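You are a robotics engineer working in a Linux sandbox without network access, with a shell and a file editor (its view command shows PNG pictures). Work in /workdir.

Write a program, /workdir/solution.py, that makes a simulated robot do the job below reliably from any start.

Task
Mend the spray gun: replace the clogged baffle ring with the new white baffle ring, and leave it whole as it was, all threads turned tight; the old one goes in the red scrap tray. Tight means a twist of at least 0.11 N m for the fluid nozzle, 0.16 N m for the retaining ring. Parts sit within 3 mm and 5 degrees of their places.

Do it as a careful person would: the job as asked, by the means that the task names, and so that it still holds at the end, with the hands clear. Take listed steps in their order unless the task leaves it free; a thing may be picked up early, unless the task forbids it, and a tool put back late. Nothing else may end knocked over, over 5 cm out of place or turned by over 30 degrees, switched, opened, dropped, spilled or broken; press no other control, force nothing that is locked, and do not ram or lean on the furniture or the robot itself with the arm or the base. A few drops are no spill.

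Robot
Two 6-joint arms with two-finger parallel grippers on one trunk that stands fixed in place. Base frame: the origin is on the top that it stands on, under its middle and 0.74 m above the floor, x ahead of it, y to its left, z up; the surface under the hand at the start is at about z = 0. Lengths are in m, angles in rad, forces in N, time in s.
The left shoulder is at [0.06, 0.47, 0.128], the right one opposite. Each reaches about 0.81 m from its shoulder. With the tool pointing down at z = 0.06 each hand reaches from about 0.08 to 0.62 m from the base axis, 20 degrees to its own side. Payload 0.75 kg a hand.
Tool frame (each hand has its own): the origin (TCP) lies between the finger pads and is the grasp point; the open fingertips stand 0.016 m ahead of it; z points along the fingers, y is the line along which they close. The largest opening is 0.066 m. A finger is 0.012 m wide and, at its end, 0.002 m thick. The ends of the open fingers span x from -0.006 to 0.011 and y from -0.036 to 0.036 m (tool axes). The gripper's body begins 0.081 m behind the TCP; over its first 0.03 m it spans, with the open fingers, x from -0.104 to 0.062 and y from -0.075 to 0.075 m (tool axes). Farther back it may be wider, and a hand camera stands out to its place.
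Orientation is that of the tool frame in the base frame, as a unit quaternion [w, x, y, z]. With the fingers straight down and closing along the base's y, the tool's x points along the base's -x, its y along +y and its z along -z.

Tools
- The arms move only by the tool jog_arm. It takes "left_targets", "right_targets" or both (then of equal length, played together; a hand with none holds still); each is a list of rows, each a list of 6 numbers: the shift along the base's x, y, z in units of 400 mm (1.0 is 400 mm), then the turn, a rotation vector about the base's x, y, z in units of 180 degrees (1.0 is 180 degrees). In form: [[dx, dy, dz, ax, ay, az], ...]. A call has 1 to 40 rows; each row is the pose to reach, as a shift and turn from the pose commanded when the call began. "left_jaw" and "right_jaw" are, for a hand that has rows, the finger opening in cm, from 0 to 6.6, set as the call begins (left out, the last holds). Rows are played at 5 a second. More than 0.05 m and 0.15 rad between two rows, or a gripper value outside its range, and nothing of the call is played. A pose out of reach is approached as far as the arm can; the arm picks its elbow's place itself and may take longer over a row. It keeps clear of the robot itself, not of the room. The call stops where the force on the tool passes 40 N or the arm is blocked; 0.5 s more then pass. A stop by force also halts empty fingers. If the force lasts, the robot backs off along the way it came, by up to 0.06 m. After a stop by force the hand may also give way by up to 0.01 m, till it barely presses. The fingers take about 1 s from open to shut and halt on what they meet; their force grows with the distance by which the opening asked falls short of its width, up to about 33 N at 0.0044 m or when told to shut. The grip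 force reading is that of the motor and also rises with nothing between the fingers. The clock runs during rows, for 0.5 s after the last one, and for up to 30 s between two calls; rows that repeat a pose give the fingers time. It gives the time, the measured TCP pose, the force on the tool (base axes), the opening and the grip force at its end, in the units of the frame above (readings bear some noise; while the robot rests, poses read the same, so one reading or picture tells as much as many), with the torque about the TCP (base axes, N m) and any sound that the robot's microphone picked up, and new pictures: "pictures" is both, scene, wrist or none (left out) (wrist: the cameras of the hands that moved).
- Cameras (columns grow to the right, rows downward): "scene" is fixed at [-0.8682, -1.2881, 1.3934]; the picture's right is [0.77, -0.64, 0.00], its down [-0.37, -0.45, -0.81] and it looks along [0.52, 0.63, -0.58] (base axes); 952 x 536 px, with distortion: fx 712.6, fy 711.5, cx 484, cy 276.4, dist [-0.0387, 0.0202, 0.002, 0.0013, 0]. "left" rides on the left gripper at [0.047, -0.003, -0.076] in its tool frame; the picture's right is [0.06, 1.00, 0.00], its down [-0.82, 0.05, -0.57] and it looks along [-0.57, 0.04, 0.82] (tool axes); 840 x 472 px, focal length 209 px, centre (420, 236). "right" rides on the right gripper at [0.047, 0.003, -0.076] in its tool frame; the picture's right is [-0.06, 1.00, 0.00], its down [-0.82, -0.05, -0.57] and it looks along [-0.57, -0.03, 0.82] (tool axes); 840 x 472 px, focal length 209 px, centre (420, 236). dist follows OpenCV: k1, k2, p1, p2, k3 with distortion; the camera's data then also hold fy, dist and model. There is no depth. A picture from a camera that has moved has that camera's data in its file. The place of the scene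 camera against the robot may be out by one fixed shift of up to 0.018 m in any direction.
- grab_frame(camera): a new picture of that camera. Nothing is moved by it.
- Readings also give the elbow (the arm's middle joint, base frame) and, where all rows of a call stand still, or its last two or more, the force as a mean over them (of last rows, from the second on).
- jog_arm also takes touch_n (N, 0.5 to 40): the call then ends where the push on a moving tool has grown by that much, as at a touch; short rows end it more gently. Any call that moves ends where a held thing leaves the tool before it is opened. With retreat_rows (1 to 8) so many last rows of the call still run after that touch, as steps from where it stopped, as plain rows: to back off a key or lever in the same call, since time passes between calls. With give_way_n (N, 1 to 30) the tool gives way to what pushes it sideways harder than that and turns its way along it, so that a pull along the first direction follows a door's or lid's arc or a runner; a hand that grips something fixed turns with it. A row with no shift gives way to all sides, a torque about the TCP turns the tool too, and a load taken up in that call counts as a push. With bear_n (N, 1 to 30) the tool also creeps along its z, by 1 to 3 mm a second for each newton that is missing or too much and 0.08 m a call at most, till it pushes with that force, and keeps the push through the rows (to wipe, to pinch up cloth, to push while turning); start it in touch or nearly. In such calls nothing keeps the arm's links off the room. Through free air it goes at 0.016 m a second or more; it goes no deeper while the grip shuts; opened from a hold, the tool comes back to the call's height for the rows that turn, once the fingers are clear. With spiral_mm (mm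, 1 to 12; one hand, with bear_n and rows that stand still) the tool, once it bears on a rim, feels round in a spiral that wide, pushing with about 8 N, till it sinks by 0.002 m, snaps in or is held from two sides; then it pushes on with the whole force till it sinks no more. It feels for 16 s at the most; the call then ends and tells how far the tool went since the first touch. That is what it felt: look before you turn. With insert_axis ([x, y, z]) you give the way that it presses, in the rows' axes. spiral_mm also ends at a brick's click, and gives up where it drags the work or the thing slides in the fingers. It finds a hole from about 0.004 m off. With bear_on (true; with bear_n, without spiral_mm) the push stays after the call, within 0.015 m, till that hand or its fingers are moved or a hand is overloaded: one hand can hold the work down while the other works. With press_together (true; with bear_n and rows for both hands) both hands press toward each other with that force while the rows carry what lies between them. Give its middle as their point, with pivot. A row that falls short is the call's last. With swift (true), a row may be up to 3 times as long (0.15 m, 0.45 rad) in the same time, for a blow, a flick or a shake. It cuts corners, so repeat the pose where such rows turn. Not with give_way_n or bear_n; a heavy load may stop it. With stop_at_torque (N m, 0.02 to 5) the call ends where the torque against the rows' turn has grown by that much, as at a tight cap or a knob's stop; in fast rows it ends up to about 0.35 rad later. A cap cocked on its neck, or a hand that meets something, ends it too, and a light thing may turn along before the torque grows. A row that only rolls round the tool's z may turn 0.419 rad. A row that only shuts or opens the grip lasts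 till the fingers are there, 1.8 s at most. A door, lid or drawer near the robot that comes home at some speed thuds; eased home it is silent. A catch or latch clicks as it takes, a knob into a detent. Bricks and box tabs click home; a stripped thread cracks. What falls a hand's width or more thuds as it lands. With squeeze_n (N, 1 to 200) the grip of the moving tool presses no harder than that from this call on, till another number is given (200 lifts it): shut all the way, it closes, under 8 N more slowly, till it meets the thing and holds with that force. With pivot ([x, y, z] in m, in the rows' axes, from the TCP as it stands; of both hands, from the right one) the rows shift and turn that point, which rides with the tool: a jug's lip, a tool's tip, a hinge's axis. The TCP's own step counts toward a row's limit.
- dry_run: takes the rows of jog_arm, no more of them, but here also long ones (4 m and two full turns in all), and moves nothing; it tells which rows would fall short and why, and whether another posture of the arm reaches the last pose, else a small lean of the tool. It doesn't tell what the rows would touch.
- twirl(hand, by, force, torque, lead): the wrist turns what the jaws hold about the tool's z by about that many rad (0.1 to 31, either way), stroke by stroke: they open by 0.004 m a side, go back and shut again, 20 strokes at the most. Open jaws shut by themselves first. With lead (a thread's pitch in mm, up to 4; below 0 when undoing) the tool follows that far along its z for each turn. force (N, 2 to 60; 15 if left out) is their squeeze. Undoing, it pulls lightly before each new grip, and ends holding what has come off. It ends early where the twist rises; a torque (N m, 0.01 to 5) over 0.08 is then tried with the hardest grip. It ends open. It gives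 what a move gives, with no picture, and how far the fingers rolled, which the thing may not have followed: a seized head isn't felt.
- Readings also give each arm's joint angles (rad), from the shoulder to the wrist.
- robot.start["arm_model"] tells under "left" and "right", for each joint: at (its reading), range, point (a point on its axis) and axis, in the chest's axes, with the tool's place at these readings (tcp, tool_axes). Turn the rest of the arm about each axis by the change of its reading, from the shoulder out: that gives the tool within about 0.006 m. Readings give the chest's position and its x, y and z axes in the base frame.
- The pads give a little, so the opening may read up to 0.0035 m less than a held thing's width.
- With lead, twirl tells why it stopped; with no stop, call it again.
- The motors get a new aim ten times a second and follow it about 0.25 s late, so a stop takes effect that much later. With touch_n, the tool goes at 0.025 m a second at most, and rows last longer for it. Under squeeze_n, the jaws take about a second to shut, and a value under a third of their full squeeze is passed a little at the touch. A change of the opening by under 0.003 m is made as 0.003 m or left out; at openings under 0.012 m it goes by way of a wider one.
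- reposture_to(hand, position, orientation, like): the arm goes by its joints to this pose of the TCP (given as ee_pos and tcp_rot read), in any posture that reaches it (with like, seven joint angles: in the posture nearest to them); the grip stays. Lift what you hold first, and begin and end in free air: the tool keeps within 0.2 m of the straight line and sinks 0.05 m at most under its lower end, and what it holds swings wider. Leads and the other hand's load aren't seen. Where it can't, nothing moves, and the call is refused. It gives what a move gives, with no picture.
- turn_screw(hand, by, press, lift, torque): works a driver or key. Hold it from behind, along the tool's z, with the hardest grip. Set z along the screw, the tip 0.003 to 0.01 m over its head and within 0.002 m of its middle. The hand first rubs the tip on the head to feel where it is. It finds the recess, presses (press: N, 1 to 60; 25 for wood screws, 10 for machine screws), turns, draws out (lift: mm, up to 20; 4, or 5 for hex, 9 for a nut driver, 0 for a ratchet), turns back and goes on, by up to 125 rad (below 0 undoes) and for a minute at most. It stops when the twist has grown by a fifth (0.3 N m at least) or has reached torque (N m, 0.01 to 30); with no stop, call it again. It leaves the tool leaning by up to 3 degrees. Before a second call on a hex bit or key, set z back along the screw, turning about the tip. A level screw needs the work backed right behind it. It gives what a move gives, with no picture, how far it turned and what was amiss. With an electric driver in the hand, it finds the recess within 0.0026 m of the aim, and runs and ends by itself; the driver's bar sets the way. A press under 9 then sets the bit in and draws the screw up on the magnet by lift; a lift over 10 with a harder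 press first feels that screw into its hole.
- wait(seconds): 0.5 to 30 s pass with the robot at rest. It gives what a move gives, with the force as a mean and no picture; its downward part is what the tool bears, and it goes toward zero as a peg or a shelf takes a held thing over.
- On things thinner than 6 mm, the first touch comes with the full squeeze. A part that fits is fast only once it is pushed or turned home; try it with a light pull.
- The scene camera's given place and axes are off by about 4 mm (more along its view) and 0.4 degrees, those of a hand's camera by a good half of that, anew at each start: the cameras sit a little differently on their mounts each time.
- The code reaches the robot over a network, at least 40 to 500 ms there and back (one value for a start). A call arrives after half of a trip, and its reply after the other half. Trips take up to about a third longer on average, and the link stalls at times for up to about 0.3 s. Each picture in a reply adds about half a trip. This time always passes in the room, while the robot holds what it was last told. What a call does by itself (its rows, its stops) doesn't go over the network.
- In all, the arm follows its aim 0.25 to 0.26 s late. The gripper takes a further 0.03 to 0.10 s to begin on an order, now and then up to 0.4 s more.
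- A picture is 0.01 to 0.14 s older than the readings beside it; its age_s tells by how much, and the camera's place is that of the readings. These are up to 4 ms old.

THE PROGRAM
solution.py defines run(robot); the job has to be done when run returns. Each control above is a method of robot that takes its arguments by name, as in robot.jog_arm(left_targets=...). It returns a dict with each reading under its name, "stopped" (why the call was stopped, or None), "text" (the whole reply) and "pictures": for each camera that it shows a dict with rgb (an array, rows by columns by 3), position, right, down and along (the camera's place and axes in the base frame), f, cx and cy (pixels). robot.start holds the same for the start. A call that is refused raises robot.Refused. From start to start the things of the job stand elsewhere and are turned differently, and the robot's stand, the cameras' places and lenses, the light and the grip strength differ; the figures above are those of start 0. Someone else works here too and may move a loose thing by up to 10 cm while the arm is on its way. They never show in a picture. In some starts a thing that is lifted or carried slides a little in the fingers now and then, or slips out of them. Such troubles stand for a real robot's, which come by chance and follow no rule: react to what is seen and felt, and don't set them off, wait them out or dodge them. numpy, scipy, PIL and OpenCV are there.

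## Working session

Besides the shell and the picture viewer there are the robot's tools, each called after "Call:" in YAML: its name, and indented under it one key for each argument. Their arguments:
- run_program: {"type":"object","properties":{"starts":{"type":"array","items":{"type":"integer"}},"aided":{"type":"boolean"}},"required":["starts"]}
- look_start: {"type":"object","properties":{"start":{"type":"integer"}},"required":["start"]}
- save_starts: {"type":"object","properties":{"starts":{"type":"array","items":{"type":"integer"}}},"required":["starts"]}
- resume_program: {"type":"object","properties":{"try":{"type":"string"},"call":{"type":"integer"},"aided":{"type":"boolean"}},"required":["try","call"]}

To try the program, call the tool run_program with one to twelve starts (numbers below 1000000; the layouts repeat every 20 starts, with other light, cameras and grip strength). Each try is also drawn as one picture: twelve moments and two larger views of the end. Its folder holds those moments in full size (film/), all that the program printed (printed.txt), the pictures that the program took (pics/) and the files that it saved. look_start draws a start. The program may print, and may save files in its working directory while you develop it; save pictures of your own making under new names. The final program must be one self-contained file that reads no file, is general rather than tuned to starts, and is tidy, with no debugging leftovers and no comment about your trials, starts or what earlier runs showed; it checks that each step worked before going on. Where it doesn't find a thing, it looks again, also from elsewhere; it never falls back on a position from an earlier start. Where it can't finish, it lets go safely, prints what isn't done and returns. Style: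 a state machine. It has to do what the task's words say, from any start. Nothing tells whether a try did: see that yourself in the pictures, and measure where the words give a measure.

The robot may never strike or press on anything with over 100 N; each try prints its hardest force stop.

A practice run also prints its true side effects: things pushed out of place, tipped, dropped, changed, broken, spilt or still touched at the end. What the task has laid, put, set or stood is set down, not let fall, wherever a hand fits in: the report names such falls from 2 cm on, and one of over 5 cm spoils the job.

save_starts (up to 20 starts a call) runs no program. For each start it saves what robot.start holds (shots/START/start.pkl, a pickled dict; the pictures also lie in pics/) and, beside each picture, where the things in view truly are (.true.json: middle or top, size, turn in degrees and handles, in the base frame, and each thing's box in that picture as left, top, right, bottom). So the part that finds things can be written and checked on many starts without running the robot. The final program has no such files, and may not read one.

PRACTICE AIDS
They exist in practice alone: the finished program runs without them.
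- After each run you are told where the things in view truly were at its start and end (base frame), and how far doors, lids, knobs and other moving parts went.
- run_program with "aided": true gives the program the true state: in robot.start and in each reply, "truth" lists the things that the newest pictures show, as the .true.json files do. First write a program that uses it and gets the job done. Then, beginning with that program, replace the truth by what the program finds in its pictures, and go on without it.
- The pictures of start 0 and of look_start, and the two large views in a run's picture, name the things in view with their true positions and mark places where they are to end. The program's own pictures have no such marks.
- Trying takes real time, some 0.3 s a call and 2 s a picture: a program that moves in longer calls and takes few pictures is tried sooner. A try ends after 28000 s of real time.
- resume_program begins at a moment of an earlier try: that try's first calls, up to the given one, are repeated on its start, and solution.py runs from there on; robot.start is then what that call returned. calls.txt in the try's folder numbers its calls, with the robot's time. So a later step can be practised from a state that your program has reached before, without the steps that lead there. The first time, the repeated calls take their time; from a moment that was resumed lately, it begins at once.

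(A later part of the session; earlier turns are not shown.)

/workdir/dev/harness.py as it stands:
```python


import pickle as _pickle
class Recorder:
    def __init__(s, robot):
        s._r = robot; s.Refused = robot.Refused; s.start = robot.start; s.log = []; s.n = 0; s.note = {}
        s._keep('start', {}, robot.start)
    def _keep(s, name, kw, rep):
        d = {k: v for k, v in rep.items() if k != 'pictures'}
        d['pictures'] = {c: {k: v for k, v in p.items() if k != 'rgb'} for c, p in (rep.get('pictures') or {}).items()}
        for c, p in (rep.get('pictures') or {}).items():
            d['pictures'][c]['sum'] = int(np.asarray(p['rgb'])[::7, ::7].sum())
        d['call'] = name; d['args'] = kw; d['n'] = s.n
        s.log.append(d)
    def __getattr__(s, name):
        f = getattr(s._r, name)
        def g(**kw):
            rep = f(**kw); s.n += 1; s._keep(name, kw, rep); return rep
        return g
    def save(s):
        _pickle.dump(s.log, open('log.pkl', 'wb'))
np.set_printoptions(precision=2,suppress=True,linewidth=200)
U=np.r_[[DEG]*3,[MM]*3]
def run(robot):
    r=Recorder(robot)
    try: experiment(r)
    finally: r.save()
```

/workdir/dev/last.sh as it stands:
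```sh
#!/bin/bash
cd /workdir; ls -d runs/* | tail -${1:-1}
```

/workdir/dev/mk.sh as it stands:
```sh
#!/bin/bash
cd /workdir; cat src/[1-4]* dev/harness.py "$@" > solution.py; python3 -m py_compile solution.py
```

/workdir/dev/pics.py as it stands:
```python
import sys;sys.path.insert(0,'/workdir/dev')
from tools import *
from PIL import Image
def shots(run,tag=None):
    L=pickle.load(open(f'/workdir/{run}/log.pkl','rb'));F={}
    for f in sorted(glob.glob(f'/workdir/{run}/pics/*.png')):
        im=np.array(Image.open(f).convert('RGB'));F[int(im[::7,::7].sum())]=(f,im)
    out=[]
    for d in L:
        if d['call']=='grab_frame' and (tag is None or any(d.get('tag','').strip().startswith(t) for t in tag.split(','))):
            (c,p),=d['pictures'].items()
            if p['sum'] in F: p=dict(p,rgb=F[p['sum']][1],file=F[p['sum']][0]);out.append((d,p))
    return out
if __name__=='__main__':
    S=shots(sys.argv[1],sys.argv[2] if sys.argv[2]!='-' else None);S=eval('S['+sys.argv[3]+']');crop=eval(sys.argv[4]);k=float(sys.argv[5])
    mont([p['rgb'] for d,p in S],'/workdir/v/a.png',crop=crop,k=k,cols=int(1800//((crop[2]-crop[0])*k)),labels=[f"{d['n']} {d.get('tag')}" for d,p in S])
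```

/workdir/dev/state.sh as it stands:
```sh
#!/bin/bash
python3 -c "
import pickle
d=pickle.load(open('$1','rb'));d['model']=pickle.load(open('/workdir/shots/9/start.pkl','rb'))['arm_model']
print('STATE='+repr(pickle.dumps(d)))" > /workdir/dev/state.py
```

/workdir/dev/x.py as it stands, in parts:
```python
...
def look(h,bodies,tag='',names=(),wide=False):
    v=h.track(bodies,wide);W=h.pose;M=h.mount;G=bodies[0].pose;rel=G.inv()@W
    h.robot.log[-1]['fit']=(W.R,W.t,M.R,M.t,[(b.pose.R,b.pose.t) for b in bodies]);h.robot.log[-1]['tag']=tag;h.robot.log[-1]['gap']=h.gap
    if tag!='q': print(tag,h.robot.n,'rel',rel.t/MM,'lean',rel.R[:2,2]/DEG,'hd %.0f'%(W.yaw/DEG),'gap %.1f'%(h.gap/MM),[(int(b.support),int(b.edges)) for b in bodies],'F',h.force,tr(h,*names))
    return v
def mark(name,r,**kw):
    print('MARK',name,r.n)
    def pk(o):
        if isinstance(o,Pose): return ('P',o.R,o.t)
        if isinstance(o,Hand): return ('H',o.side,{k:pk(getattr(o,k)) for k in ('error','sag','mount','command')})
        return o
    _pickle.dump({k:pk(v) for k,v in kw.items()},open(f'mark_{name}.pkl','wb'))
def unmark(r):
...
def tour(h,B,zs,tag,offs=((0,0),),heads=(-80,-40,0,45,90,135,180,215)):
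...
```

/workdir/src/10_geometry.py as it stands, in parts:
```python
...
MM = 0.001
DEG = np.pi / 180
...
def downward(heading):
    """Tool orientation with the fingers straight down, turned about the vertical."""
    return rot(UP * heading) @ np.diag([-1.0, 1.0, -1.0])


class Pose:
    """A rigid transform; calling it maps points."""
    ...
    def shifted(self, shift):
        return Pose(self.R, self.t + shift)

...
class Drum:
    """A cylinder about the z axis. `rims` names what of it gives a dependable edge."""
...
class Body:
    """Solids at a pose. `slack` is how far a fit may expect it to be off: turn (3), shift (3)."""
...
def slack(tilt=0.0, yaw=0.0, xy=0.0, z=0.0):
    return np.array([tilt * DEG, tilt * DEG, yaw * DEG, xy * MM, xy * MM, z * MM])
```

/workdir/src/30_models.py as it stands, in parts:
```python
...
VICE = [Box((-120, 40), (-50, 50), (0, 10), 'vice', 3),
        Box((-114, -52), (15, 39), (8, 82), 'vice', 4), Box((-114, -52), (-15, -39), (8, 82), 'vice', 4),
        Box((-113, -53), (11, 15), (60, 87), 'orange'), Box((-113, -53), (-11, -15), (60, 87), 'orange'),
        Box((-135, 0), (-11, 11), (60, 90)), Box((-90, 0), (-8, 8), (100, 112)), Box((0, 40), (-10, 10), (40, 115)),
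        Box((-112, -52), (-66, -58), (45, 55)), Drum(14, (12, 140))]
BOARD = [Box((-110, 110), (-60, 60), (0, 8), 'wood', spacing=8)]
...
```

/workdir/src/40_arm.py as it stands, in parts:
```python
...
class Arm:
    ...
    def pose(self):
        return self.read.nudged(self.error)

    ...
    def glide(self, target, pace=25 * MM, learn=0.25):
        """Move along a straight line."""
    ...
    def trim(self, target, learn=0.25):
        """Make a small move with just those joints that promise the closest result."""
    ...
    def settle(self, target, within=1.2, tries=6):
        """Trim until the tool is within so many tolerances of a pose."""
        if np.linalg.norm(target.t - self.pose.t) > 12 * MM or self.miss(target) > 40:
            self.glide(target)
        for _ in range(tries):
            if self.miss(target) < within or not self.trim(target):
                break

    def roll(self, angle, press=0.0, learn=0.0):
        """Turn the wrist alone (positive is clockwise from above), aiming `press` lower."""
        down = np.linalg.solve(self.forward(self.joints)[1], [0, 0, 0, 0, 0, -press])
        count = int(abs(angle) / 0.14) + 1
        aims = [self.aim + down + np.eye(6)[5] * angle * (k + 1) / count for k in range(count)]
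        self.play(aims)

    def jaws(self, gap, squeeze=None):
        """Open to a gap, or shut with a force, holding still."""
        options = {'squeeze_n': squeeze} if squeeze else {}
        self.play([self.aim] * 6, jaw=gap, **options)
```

View /workdir/v/a.png

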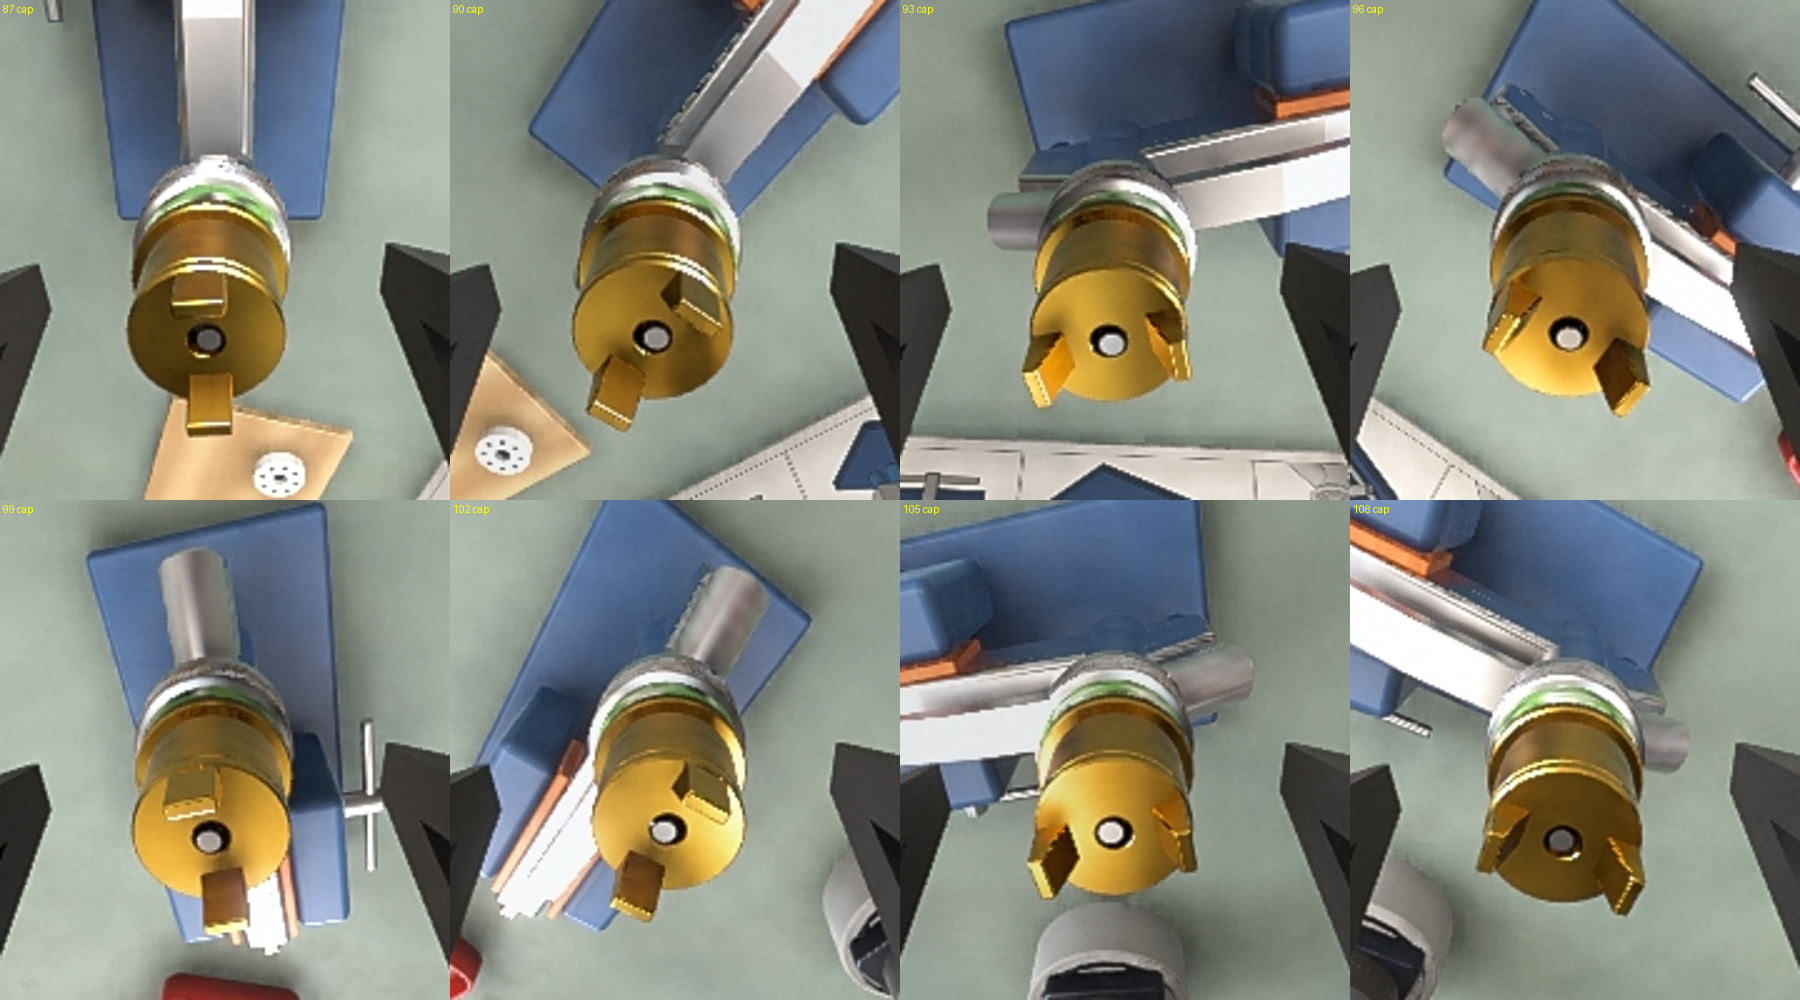

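```bash
cd /workdir; cat >> dev/x.py <<'E'
def park(h,B,P,eb,x,y,ztouch,name,gap):
    G=B[0].pose;eg=h.error.copy();sg=h.sag.copy();a=P.yaw+np.pi;bd=Body(BOARD,P)
    on=lambda z:Pose(downward(a),P(np.array([x,y,z])*MM))
    h.glide(on(240));h.error=eb;h.glide(on(100));look(h,[bd],'board',[name],wide=True)
    h.settle(on(ztouch+15),2);look(h,[bd],'board',[name])
    for z in [10,6,3,0,-3]: h.trim(on(ztouch+z),.25 if z>3 else 0);look(h,[bd],f'down{z}',[name])
    h.jaws(gap);h.held=None;h.glide(on(70));look(h,[bd],'rel',[name]);h.glide(on(240))
    h.error=eg;h.sag=sg;h.glide(Pose(downward(0),G([0,0,.24])));h.jaws(.066);look(h,B,'back',wide=True)
E
cat > dev/e12.py <<'E'
def experiment(r):
    s=unmark(r);h=s['h'];G=s['G'];gun=Body(VICE,G);board=Body(BOARD,s['P'],slack(0,2,3));B=[gun,board]
    a=G.yaw+np.pi/2
    at=lambda z:Pose(downward(a),G([0,0,z*MM]))
    h.jaws(.042);h.settle(at(210),2);look(h,B,'a');h.settle(at(180),2);look(h,B,'a');h.settle(at(180));look(h,B,'a',['cap']);h.jaws(0,12);look(h,B,'shut',['cap'])
    h.held=Body([Drum(16,(-10,25))],Pose())
    for z in range(184,222,5): h.trim(at(z));look(h,B,'lift',['cap'])
    h.glide(at(240));park(h,B,s['P'],s['eb'],15,0,34,'cap',.042)
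    mark('nozzle',r,h=h,L=s['L'],G=G,P=s['P'],eb=s['eb'])
    tour(h,B,[205],'noz',((25,0),))
    tour(h,B,[172],'noz')
E
dev/state.sh runs/014_start9/mark_cap.pkl; dev/mk.sh dev/x.py dev/state.py dev/e12.py; head -3 runs/014_start9/calls.txt; tail -2 runs/014_start9/calls.txt
```

```text
1 1.9 s reposture_to
2 3.0 s reposture_to
3 3.0 s grab_frame
213 322.9 s jog_arm
214 323.0 s grab_frame
```

Call:
resume_program:
  try: "014_start9"
  call: 142
  aided: true

```text
start 9: the program ran to its end; ended at 355 s after 99 calls; force stops 0; side effects: none; picture: runs/015_start9/film.png
truly, at the start (base frame, m): spray gun vice middle [0.196, 0.033, 0.083], turned -83.0 degrees; white baffle ring middle [0.27, -0.223, 0.019], turned -99.0 degrees; brass air cap middle [0.21, -0.021, 0.173], turned -83.0 degrees; fluid nozzle middle [0.21, -0.021, 0.167], turned -83.0 degrees; retaining ring middle [0.21, -0.021, 0.149], turned -83.0 degrees; red scrap tray inside top [0.232, 0.271, 0.004], turned -106.0 degrees; spray gun leaflet middle [0.496, -0.059, 0.133], turned -97.0 degrees; gun parts board middle [0.238, -0.293, 0.011], turned -99.0 degrees; red scrap tray middle [0.232, 0.271, 0.014], turned -106.0 degrees
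truly, at the end (base frame, m): spray gun vice middle [0.196, 0.032, 0.083], turned -83.0 degrees; white baffle ring middle [0.27, -0.222, 0.019], turned -99.0 degrees; brass air cap middle [0.236, -0.309, 0.027], turned -6.0 degrees; fluid nozzle middle [0.21, -0.021, 0.167], turned -83.0 degrees; retaining ring middle [0.229, -0.361, 0.02], turned 42.0 degrees; clogged baffle ring middle [0.21, -0.021, 0.15], turned -83.0 degrees; red scrap tray inside top [0.232, 0.271, 0.004], turned -106.0 degrees; spray gun leaflet middle [0.496, -0.059, 0.133], turned -97.0 degrees; gun parts board middle [0.239, -0.293, 0.011], turned -99.0 degrees; red scrap tray middle [0.232, 0.271, 0.014], turned -106.0 degrees
.19] hd 7 gap 41.9 [(40, 73), (62, 69)] F [ 0.4 -0.2 -0.4] [cap [209. -22. 173.] -80.0 0]
shut 12 rel [ -0.2    0.13 179.59] lean [-0.65 -0.16] hd 7 gap 27.5 [(47, 78), (60, 67)] F [0.2 0.6 0.1] [cap [209. -22. 173.] -80.0 0]
lift 14 rel [ -0.13   0.5  179.77] lean [-0.62 -0.23] hd 7 gap 27.5 [(48, 83), (60, 67)] F [ 1.   4.4 -0.7] [cap [209. -22. 173.] -80.0 0]
lift 16 rel [  0.24   0.59 187.92] lean [-0.62 -0.27] hd 7 gap 27.5 [(58, 89), (63, 70)] F [-3.  -7.  -8.3] [cap [209. -22. 181.] -80.0 0]
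lift 18 rel [ -0.01   0.66 194.01] lean [-0.82 -0.53] hd 7 gap 27.5 [(61, 90), (65, 71)] F [2.6 6.2 0.6] [cap [209. -22. 187.] -80.0 1]
lift 20 rel [ -0.54   0.13 194.72] lean [-1.1  -0.59] hd 7 gap 27.5 [(59, 90), (64, 71)] F [ 3.9 10.6  2.2] [cap [209. -21. 188.] -80.0 1]
lift 22 rel [  0.57  -0.45 203.03] lean [-0.9  -0.68] hd 7 gap 27.5 [(61, 89), (68, 74)] F [1.  4.9 0.9] [cap [208. -23. 196.] -80.0 1]
lift 24 rel [ -0.07  -0.   207.87] lean [-1.14 -0.62] hd 7 gap 27.5 [(60, 90), (69, 75)] F [ 3.8 10.9  3.9] [cap [208. -22. 201.] -80.0 1]
lift 26 rel [ -0.15  -0.1  214.9 ] lean [-1.42 -0.44] hd 7 gap 27.5 [(60, 90), (70, 77)] F [ 3.9 13.   5.1] [cap [209. -22. 207.] -80.0 1]
lift 28 rel [  0.66  -0.4  219.81] lean [-0.25 -0.9 ] hd 7 gap 27.5 [(62, 89), (74, 81)] F [ 0.3  0.5 -0.5] [cap [208. -23. 212.] -80.0 1]
board 32 rel [ 13.63   1.12 100.82] lean [-0.25  0.37] hd 81 gap 27.5 [(38, 40)] F [ 2.2  1.8 -3.9] [cap [ 237. -309.   94.] -6.0 1]
board 34 rel [14.37  0.17 49.56] lean [-0.34 -0.02] hd 81 gap 27.5 [(27, 32)] F [ 1.2  0.9 -4.2] [cap [ 236. -309.   43.] -6.0 1]
down10 36 rel [14.5  -0.25 45.27] lean [ 0.25 -0.46] hd 81 gap 27.5 [(26, 31)] F [-0.1  1.1 -4.2] [cap [ 236. -309.   39.] -6.0 0]
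down6 38 rel [15.21 -0.4  41.48] lean [ 1.12 -0.63] hd 82 gap 27.5 [(24, 30)] F [-3.3 -3.  -3.1] [cap [ 236. -310.   35.] -5.0 0]
down3 40 rel [13.62  0.29 38.75] lean [ 0.97 -0.54] hd 81 gap 27.5 [(24, 30)] F [ 1.4  0.3 -5.1] [cap [ 236. -308.   32.] -6.0 0]
down0 42 rel [13.91  0.32 36.01] lean [ 1.39 -0.76] hd 81 gap 27.5 [(24, 30)] F [-0.1  1.3 -2.9] [cap [ 236. -309.   29.] -6.0 1]
down-3 44 rel [14.2   0.41 33.47] lean [ 1.7  -1.01] hd 81 gap 27.5 [(24, 30)] F [ 1.6 -0.2 -4.5] [cap [ 236. -309.   27.] -6.0 1]
rel 47 rel [14.05  0.63 73.24] lean [-0.39  0.22] hd 81 gap 41.6 [(39, 43)] F [ 0.3 -0.8  0.7] [cap [ 236. -309.   27.] -6.0 0]
back 51 rel [ -1.27  -1.52 242.51] lean [ 0.12 -0.12] hd -0 gap 65.5 [(55, 90), (71, 77)] F [-2.2 -4.4 -4.2] 
MARK nozzle 51
```

```bash
cd /workdir; python3 dev/pics.py $(dev/last.sh) noz 4:16 350,90,490,250 3.2
```

```text
(no output)
```

View /workdir/v/a.png

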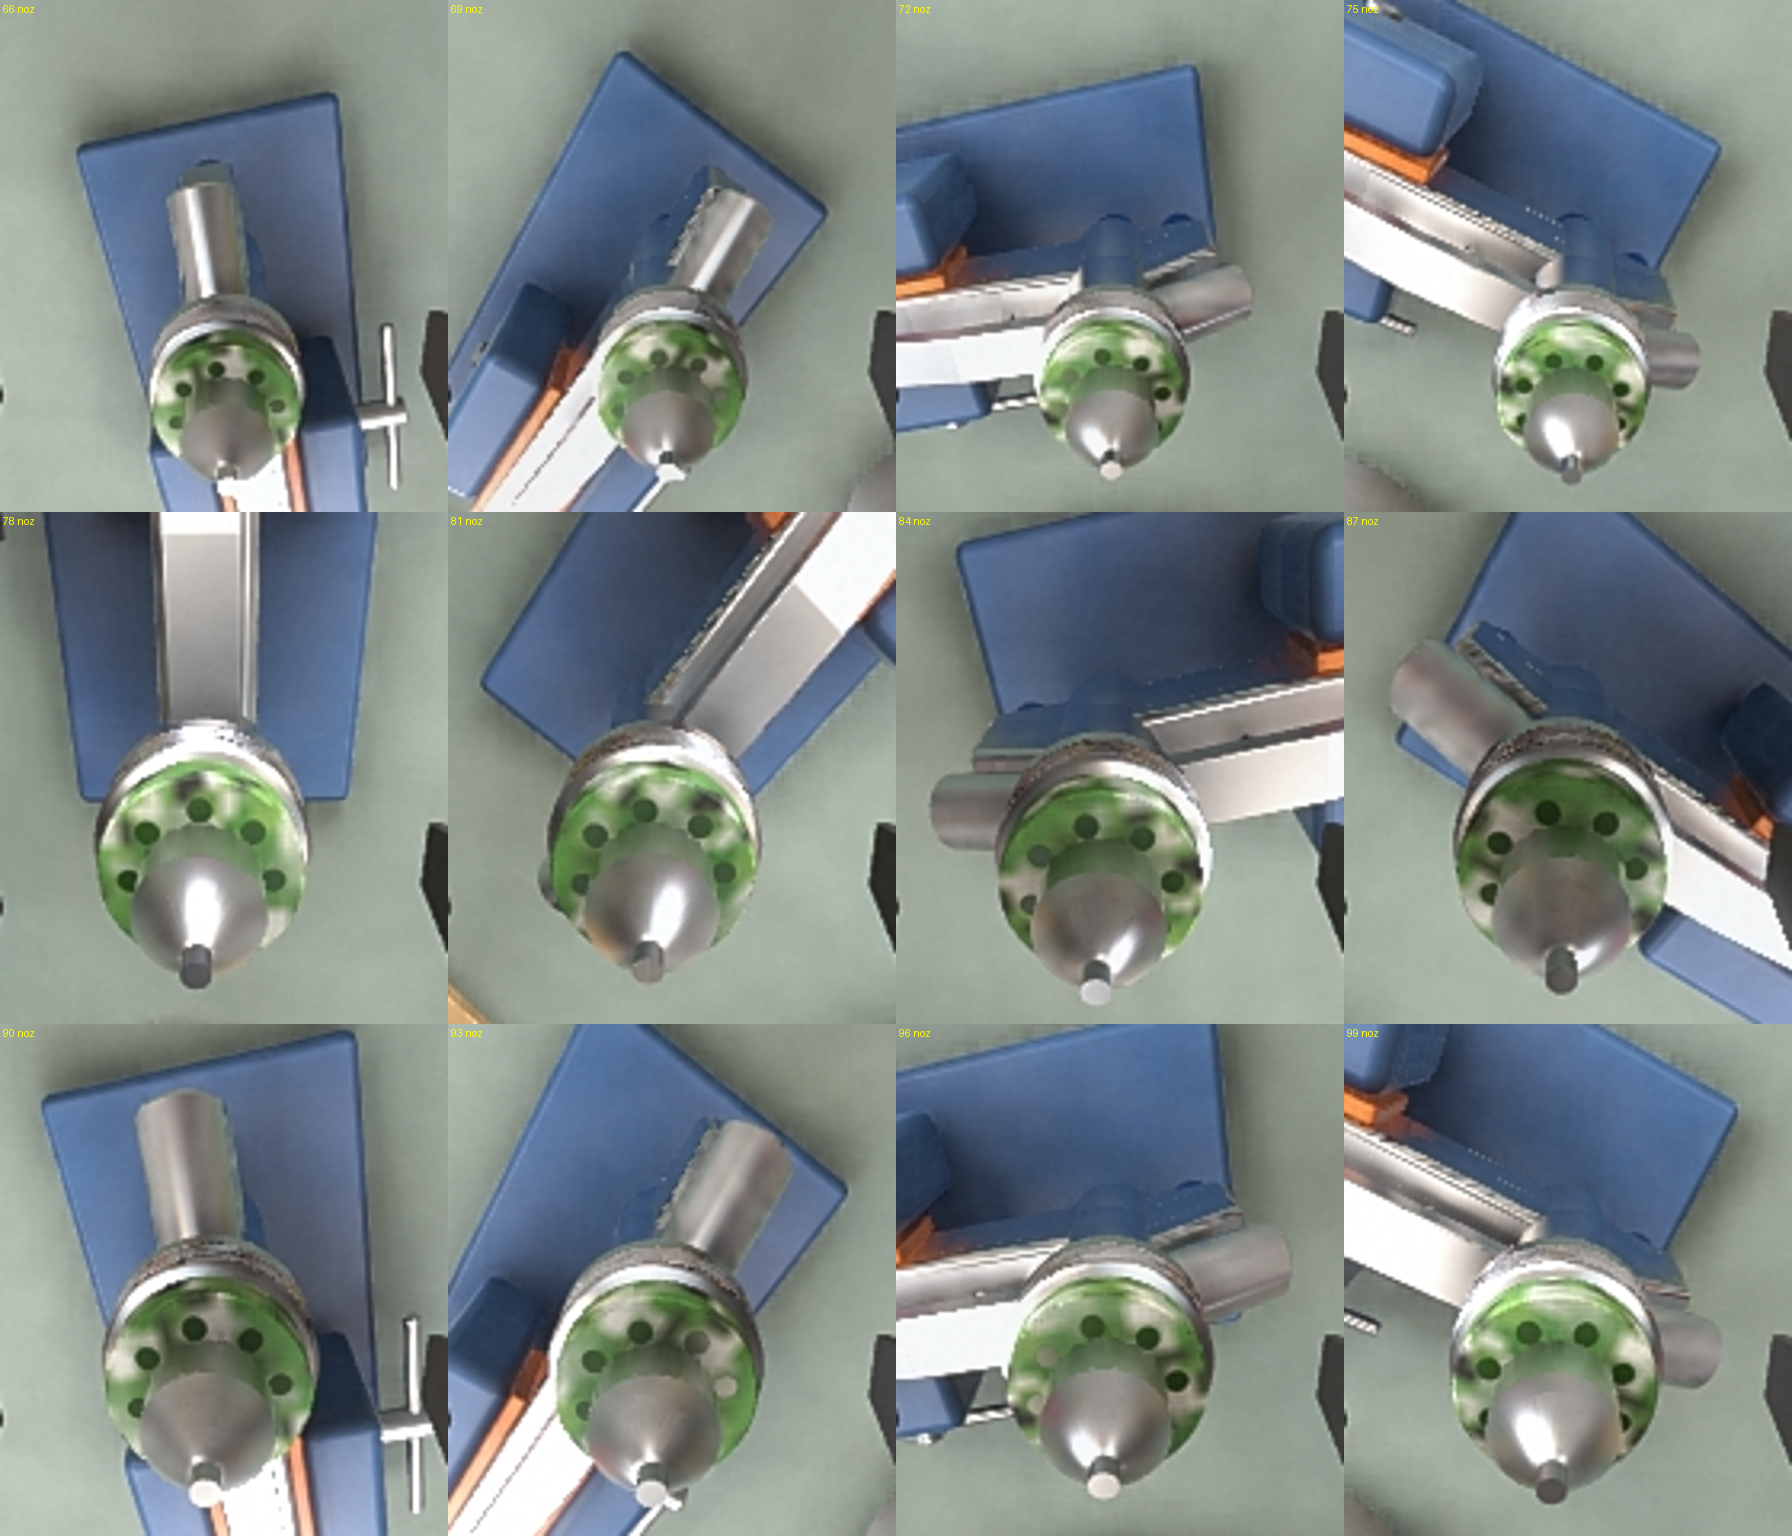

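```bash
cd /workdir; cat > dev/e12.py <<'E'
def experiment(r):
    s=unmark(r);h=s['h'];G=s['G'];gun=Body(VICE+[Drum(19,(130,154)),Drum(10,(154,175))],G);board=Body(BOARD,s['P'],slack(0,2,3));B=[gun,board]
    at=lambda z,a=0:Pose(downward(a),G([0,0,z*MM]))
    h.jaws(.034);h.settle(at(205),2);look(h,B,'a');h.settle(at(172),2);look(h,B,'q')
    for i in range(6):
        h.roll(2.6-h.joints[5]);h.settle(at(172.5+min(i,4),h.pose.yaw));look(h,B,f'start{i}')
        h.jaws(0,30);h.roll(-.2);print('  T',h.torque,h.gap);h.roll(-5.0);look(h,B,' turned',['nozzle']);print('  T',h.torque)
        h.jaws(.032)
    h.roll(h.pose.yaw%(2*np.pi));h.settle(at(177,h.pose.yaw));look(h,B,'top',['nozzle']);h.jaws(0,20)
    z0=h.pose.t[2]/MM;a=h.pose.yaw;h.held=Body([Drum(10,(-8,18))],Pose())
    for i in range(1,9):
        h.trim(at(z0+5*i,a));look(h,B,'lift',['nozzle'])
    mark('nozup',r,h=h,L=s['L'],G=G,P=s['P'],eb=s['eb'])
E
dev/state.sh runs/015_start9/mark_nozzle.pkl; dev/mk.sh dev/x.py dev/state.py dev/e12.py
```

```text
(no output)
```

Call:
resume_program:
  try: "015_start9"
  call: 193
  aided: true

```text
start 9: the program ran to its end; ended at 476 s after 83 calls; force stops 0; side effects: sg nozzle is still touched; picture: runs/016_start9/film.png
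truly, at the start (base frame, m): spray gun vice middle [0.196, 0.033, 0.083], turned -83.0 degrees; white baffle ring middle [0.27, -0.223, 0.019], turned -99.0 degrees; brass air cap middle [0.21, -0.021, 0.173], turned -83.0 degrees; fluid nozzle middle [0.21, -0.021, 0.167], turned -83.0 degrees; retaining ring middle [0.21, -0.021, 0.149], turned -83.0 degrees; red scrap tray inside top [0.232, 0.271, 0.004], turned -106.0 degrees; spray gun leaflet middle [0.496, -0.059, 0.133], turned -97.0 degrees; gun parts board middle [0.238, -0.293, 0.011], turned -99.0 degrees; red scrap tray middle [0.232, 0.271, 0.014], turned -106.0 degrees
truly, at the end (base frame, m): spray gun vice middle [0.196, 0.033, 0.083], turned -83.0 degrees; white baffle ring middle [0.27, -0.222, 0.019], turned -99.0 degrees; brass air cap middle [0.236, -0.309, 0.027], turned -6.0 degrees; fluid nozzle middle [0.209, -0.022, 0.208], turned -97.0 degrees; retaining ring middle [0.229, -0.361, 0.02], turned 42.0 degrees; clogged baffle ring middle [0.21, -0.021, 0.15], turned -83.0 degrees; red scrap tray inside top [0.232, 0.271, 0.004], turned -106.0 degrees; spray gun leaflet middle [0.496, -0.059, 0.133], turned -97.0 degrees; red scrap tray middle [0.232, 0.271, 0.014], turned -106.0 degrees; gun parts board middle [0.239, -0.293, 0.011], turned -99.0 degrees
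5 ] lean [-0.57  0.84] hd -76 gap 32.2 [(57, 60), (79, 86)] F [ 0.6  1.6 -1.3] 
  T [ 0.28  0.07 -0.06] 0.0182
 turned 38 rel [  0.87  -0.65 176.57] lean [-0.5   0.77] hd -138 gap 18.2 [(55, 83), (13, 13)] F [-0.7 -1.1  0.5] [nozzle [210. -21. 171.] 86.0 0]
  T [ 0.03  0.15 -0.03]
start3 43 rel [ -0.78   0.16 175.44] lean [-0.49  0.89] hd -76 gap 32.2 [(57, 60), (78, 85)] F [ 0.4 -0.3 -0.5] 
  T [ 0.23  0.1  -0.03] 0.018
 turned 47 rel [ -0.44  -0.28 174.88] lean [0.02 0.82] hd -139 gap 18.0 [(57, 84), (14, 14)] F [0.  1.4 0.3] [nozzle [210. -21. 172.] 24.0 1]
  T [-0.04  0.11  0.02]
start4 51 rel [  0.56  -0.32 176.87] lean [-0.26  0.86] hd -76 gap 32.0 [(57, 60), (78, 85)] F [ 1.   2.5 -1. ] 
  T [ 0.13  0.04 -0.02] 0.0184
 turned 55 rel [ -0.57  -0.1  176.05] lean [0.04 0.7 ] hd -138 gap 18.4 [(58, 84), (14, 14)] F [2.2 5.3 1.3] [nozzle [210. -21. 173.] -37.0 1]
  T [-0.12  0.09 -0.02]
start5 58 rel [ -0.45  -0.2  177.58] lean [-0.57  0.89] hd -75 gap 32.2 [(57, 60), (79, 86)] F [ 0.   1.8 -0.1] 
  T [-0.12  0.08  0.01] 0.0184
 turned 62 rel [  1.2   -0.56 178.01] lean [-0.19  0.8 ] hd -138 gap 18.4 [(55, 84), (13, 13)] F [ 0.2 -0.8 -0.4] [nozzle [209. -22. 173.] -99.0 0]
  T [-0.18  0.09  0.02]
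top 66 rel [ -1.66   0.04 177.91] lean [-0.91  1.09] hd 1 gap 32.4 [(50, 82), (44, 50)] F [2.6 4.8 0.6] [nozzle [209. -22. 172.] -99.0 0]
lift 69 rel [ -0.08   0.38 182.85] lean [-0.52  0.95] hd 1 gap 18.7 [(54, 86), (45, 51)] F [ 0.2  0.5 -2. ] [nozzle [210. -22. 176.] -97.0 0]
lift 71 rel [ -0.59   1.14 183.16] lean [-0.71  0.86] hd 1 gap 18.7 [(54, 85), (45, 51)] F [3.7 6.8 0.8] [nozzle [210. -21. 177.] -97.0 0]
lift 73 rel [  0.88   0.78 192.53] lean [-0.31  0.48] hd 0 gap 18.7 [(58, 85), (45, 52)] F [-0.3 -0.8 -2. ] [nozzle [209. -23. 186.] -98.0 0]
lift 75 rel [  0.22  -0.53 197.42] lean [-0.54  0.13] hd 1 gap 18.7 [(57, 87), (45, 52)] F [-1.1 -0.3 -1.6] [nozzle [208. -22. 191.] -97.0 0]
lift 77 rel [ -0.46  -0.17 204.89] lean [-0.81  0.22] hd 0 gap 18.7 [(58, 85), (46, 52)] F [ 0.3  0.5 -0.4] [nozzle [208. -22. 199.] -98.0 0]
lift 79 rel [  0.23  -0.43 205.49] lean [-0.73  0.2 ] hd 1 gap 18.7 [(58, 85), (46, 53)] F [-2.2 -6.9 -6.5] [nozzle [208. -22. 199.] -97.0 0]
lift 81 rel [ -0.75  -0.44 212.95] lean [-0.2  -0.02] hd 1 gap 18.7 [(57, 84), (48, 54)] F [ 4.  11.4  3.5] [nozzle [208. -21. 206.] -97.0 1]
lift 83 rel [  0.04   0.62 214.37] lean [-0.22  0.2 ] hd 1 gap 18.7 [(58, 84), (48, 54)] F [2.5 6.7 1.1] [nozzle [209. -22. 208.] -97.0 1]
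MARK nozup 83
```

```bash
cd /workdir; head -14 $(dev/last.sh)/printed.txt; python3 dev/pics.py $(dev/last.sh) turned,top,lift 0:15 350,90,490,250 2.5
```

```text
a 6 rel [  0.92   1.67 202.85] lean [ 0.11 -0.84] hd 0 gap 33.7 [(56, 84), (47, 54)] F [-2.1 -3.  -2.3] 
start0 15 rel [  0.82  -1.4  173.73] lean [0.17 0.34] hd -76 gap 33.7 [(56, 59), (78, 85)] F [2.  8.1 1.8] 
  T [ 0.27 -0.1  -0.07] 0.0185
 turned 19 rel [ -0.11  -0.15 173.44] lean [0.15 0.29] hd -138 gap 18.4 [(55, 84), (14, 14)] F [2.4 5.6 1.6] [nozzle [210. -21. 169.] -147.0 0]
  T [-0.07  0.26 -0.03]
start1 24 rel [ -0.25   0.52 173.84] lean [-0.32  0.99] hd -75 gap 32.4 [(57, 60), (79, 86)] F [ 1.   2.2 -0.4] 
  T [-0.23  0.01 -0.01] 0.0184
 turned 28 rel [  0.38  -1.22 173.6 ] lean [0.17 0.62] hd -138 gap 18.4 [(55, 82), (13, 13)] F [-1.1 -4.5  0.3] [nozzle [210. -21. 170.] 149.0 0]
  T [ 0.36  0.05 -0.06]
start2 34 rel [ -0.45  -0.07 176.5 ] lean [-0.57  0.84] hd -76 gap 32.2 [(57, 60), (79, 86)] F [ 0.6  1.6 -1.3] 
  T [ 0.28  0.07 -0.06] 0.0182
 turned 38 rel [  0.87  -0.65 176.57] lean [-0.5   0.77] hd -138 gap 18.2 [(55, 83), (13, 13)] F [-0.7 -1.1  0.5] [nozzle [210. -21. 171.] 86.0 0]
  T [ 0.03  0.15 -0.03]
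start3 43 rel [ -0.78   0.16 175.44] lean [-0.49  0.89] hd -76 gap 32.2 [(57, 60), (78, 85)] F [ 0.4 -0.3 -0.5] 
```

View /workdir/v/a.png

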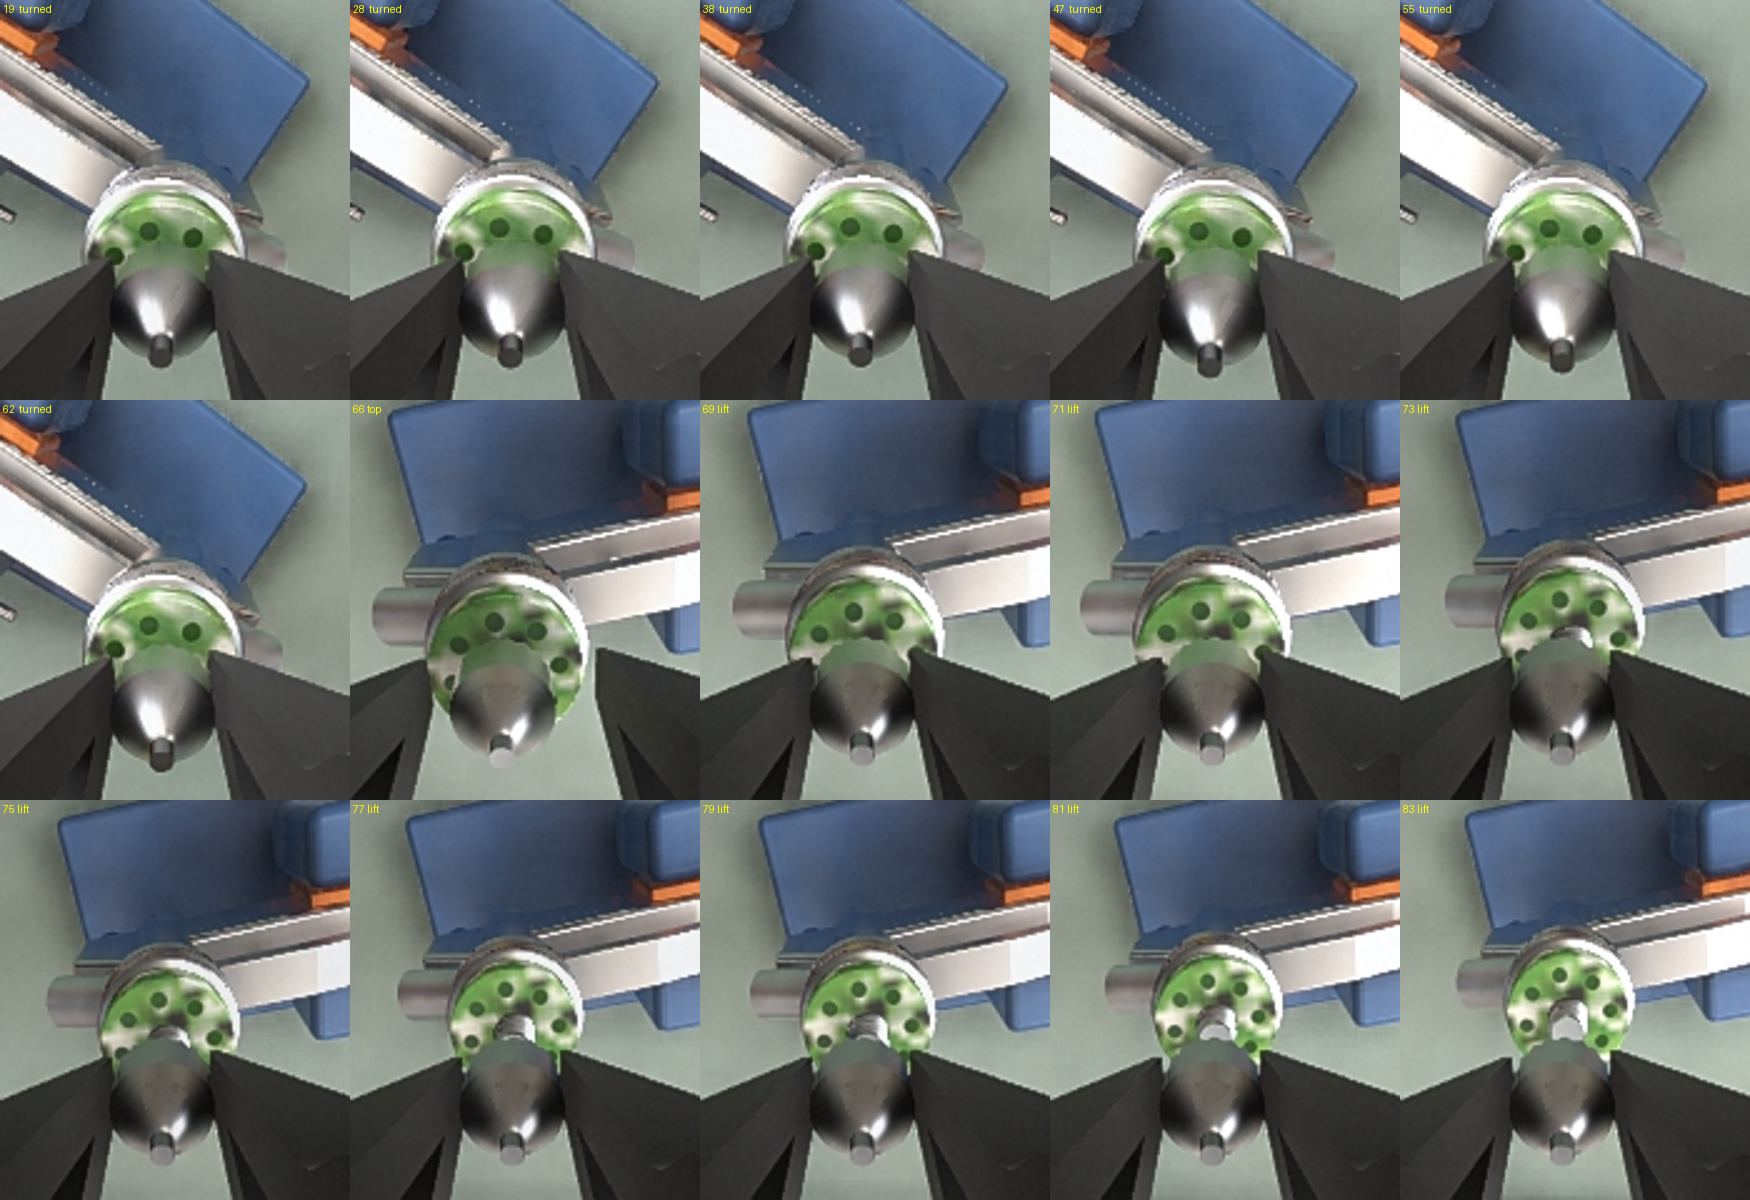

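```bash
cd /workdir; cat > dev/e12.py <<'E'
def experiment(r):
    s=unmark(r);h=s['h'];G=s['G'];P=s['P'];gun=Body(VICE+[Drum(19,(130,154))],G);board=Body(BOARD,s['P'],slack(0,2,3));B=[gun,board]
    at=lambda z,a=0:Pose(downward(a),G([0,0,z*MM]))
    h.held=Body([Drum(10,(-8,18))],Pose())
    h.glide(at(240));park(h,B,s['P'],s['eb'],-30,-25,27.5,'nozzle',.036)
    tour(h,B,[200],'post',((25,0),))
    tour(h,B,[175],'post')
    h.roll(h.pose.yaw%(2*np.pi));h.jaws(.046)
    T=lambda z:at(z).shifted([.003,0,0])
    h.settle(T(163.5),2);look(h,B,'a');h.settle(T(163.5));look(h,B,'a',['clog']);h.jaws(0,12);look(h,B,'shut',['clog'])
    h.held=Body([Drum(16,(9,18))],Pose())
    for z in range(167,195,4): h.trim(T(z));look(h,B,'lift',['clog'])
    h.glide(at(240));park(h,B,s['P'],s['eb'],-75,-35,25.5,'clog',.046)
    tour(h,B,[200],'bare',((25,0),))
    tour(h,B,[175],'bare')
    h.roll(h.pose.yaw%(2*np.pi));h.glide(at(240));look(h,B,'q');eg=h.error.copy()
    mark('bare',r,h=h,L=s['L'],G=G,P=s['P'],eb=s['eb'])
    a=P.yaw+np.pi;bd=Body(BOARD,P);on=lambda x,y,z,d=0:Pose(downward(a+d*DEG),P(np.array([x,y,z])*MM))
    h.glide(on(0,0,240));h.error=s['eb']
    for x,y,z,d in [(0,0,140,0),(70,0,70,0),(70,0,70,-90),(15,0,70,-90),(15,0,70,0),(-30,-25,60,0),(-30,-25,60,-90),(-75,20,60,-90),(-75,20,60,0),(-50,20,45,0),(-75,20,60,90),(-75,20,60,-170)]:
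        h.glide(on(x,y,z,d));look(h,[bd],'q',wide=True);r.log[-1]['tag']='onboard'
E
dev/state.sh runs/016_start9/mark_nozup.pkl; dev/mk.sh dev/x.py dev/state.py dev/e12.py
```

```text
(no output)
```

Call:
resume_program:
  try: "016_start9"
  call: 276
  aided: true

```text
start 9: the program crashed; ended at 753 s after 200 calls; force stops 0; side effects: none; picture: runs/017_start9/film.png
truly, at the start (base frame, m): spray gun vice middle [0.196, 0.033, 0.083], turned -83.0 degrees; white baffle ring middle [0.27, -0.223, 0.019], turned -99.0 degrees; brass air cap middle [0.21, -0.021, 0.173], turned -83.0 degrees; fluid nozzle middle [0.21, -0.021, 0.167], turned -83.0 degrees; retaining ring middle [0.21, -0.021, 0.149], turned -83.0 degrees; red scrap tray inside top [0.232, 0.271, 0.004], turned -106.0 degrees; spray gun leaflet middle [0.496, -0.059, 0.133], turned -97.0 degrees; gun parts board middle [0.238, -0.293, 0.011], turned -99.0 degrees; red scrap tray middle [0.232, 0.271, 0.014], turned -106.0 degrees
truly, at the end (base frame, m): spray gun vice middle [0.196, 0.033, 0.083], turned -83.0 degrees; white baffle ring middle [0.27, -0.222, 0.019], turned -99.0 degrees; brass air cap middle [0.236, -0.309, 0.027], turned -6.0 degrees; fluid nozzle middle [0.22, -0.259, 0.022], turned -17.0 degrees; retaining ring middle [0.229, -0.361, 0.02], turned 42.0 degrees; clogged baffle ring middle [0.216, -0.215, 0.013], turned 0.0 degrees; red scrap tray inside top [0.232, 0.271, 0.004], turned -106.0 degrees; gun parts board middle [0.239, -0.293, 0.011], turned -99.0 degrees; spray gun leaflet middle [0.496, -0.059, 0.133], turned -97.0 degrees; red scrap tray middle [0.232, 0.271, 0.014], turned -106.0 degrees
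 -9.8 -5.9] [baffle [209. -22. 158.] -83.0 1]
lift 95 rel [  0.39   3.14 176.43] lean [-1.42 -0.54] hd -0 gap 31.9 [(55, 87), (43, 49)] F [ 1.7  4.7 -0.1] [baffle [209. -22. 159.] -83.0 1]
lift 97 rel [  0.54   3.37 183.92] lean [-0.85 -0.95] hd -0 gap 31.9 [(61, 85), (44, 49)] F [-2.7 -7.4 -7.2] [baffle [209. -22. 167.] -83.0 1]
lift 99 rel [  0.6    3.7  184.32] lean [-0.89 -0.99] hd -0 gap 31.9 [(61, 85), (44, 49)] F [2.3 5.9 0.2] [baffle [209. -22. 167.] -83.0 1]
lift 101 rel [  0.42   2.31 191.26] lean [-0.3   0.19] hd -0 gap 31.9 [(59, 85), (44, 51)] F [1.  2.5 0.2] [baffle [208. -22. 174.] -83.0 1]
board 105 rel [-75.41 -36.12 101.15] lean [-0.6   0.12] hd 81 gap 31.9 [(32, 32)] F [-0.8 -0.8 -0.8] [baffle [ 215. -215.   83.] -1.0 1]
board 109 rel [-74.37 -35.63  41.27] lean [-0.08 -0.15] hd 81 gap 31.9 [(22, 22)] F [ 3.4  3.4 -2.2] [baffle [ 215. -217.   24.] -1.0 1]
down10 111 rel [-75.82 -35.51  36.67] lean [-0.05 -0.21] hd 81 gap 31.9 [(24, 24)] F [ 2.8  4.2 -0.1] [baffle [ 215. -215.   19.] -2.0 1]
down6 113 rel [-75.36 -35.38  32.29] lean [ 0.47 -0.17] hd 81 gap 31.9 [(23, 23)] F [ 1.1  1.6 -2.1] [baffle [ 216. -216.   15.] -2.0 0]
down3 115 rel [-75.58 -34.86  30.03] lean [ 0.72 -0.22] hd 81 gap 31.9 [(24, 24)] F [ 1.7  2.4 -0.1] [baffle [ 216. -216.   13.] -2.0 0]
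down0 117 rel [-76.11 -34.85  30.  ] lean [ 0.57 -0.14] hd 81 gap 31.9 [(24, 24)] F [-1.4 -3.7  0.3] [baffle [ 216. -215.   13.] -2.0 0]
down-3 119 rel [-76.76 -34.54  27.  ] lean [ 0.74 -0.26] hd 81 gap 31.9 [(24, 24)] F [-1.1 -2.4  2.3] [baffle [ 216. -215.   13.] 0.0 0]
rel 122 rel [-73.84 -34.59  71.71] lean [-0.26  0.15] hd 81 gap 45.9 [(36, 36)] F [ 1.3  1.8 -1.1] [baffle [ 216. -215.   13.] 0.0 0]
back 126 rel [ -1.46  -4.72 243.86] lean [0.02 0.72] hd -0 gap 65.9 [(56, 86), (71, 77)] F [-2.7 -4.5 -4. ] 
MARK bare 177
Traceback (most recent call last):
  File "solution.py", line 612, in run
    try: experiment(r)
         ~~~~~~~~~~^^^
  File "solution.py", line 682, in experiment
    h.glide(on(x,y,z,d));look(h,[bd],'q',wide=True);r.log[-1]['tag']='onboard'
    ~~~~~~~^^^^^^^^^^^^^
  File "solution.py", line 502, in glide
    raise Trouble(f'the {self.side} arm cannot reach {target.t.round(3)}')
<run_path>.Trouble: the right arm cannot reach [ 0.27 -0.23  0.06]
```

```bash
cd /workdir; python3 dev/pics.py $(dev/last.sh) post,bare,lift 10:39:2 350,90,490,250 2.5; cp v/a.png v/b.png;  python3 dev/pics.py $(dev/last.sh) onboard 0:12 270,40,570,260 2
```

```text
(no output)
```

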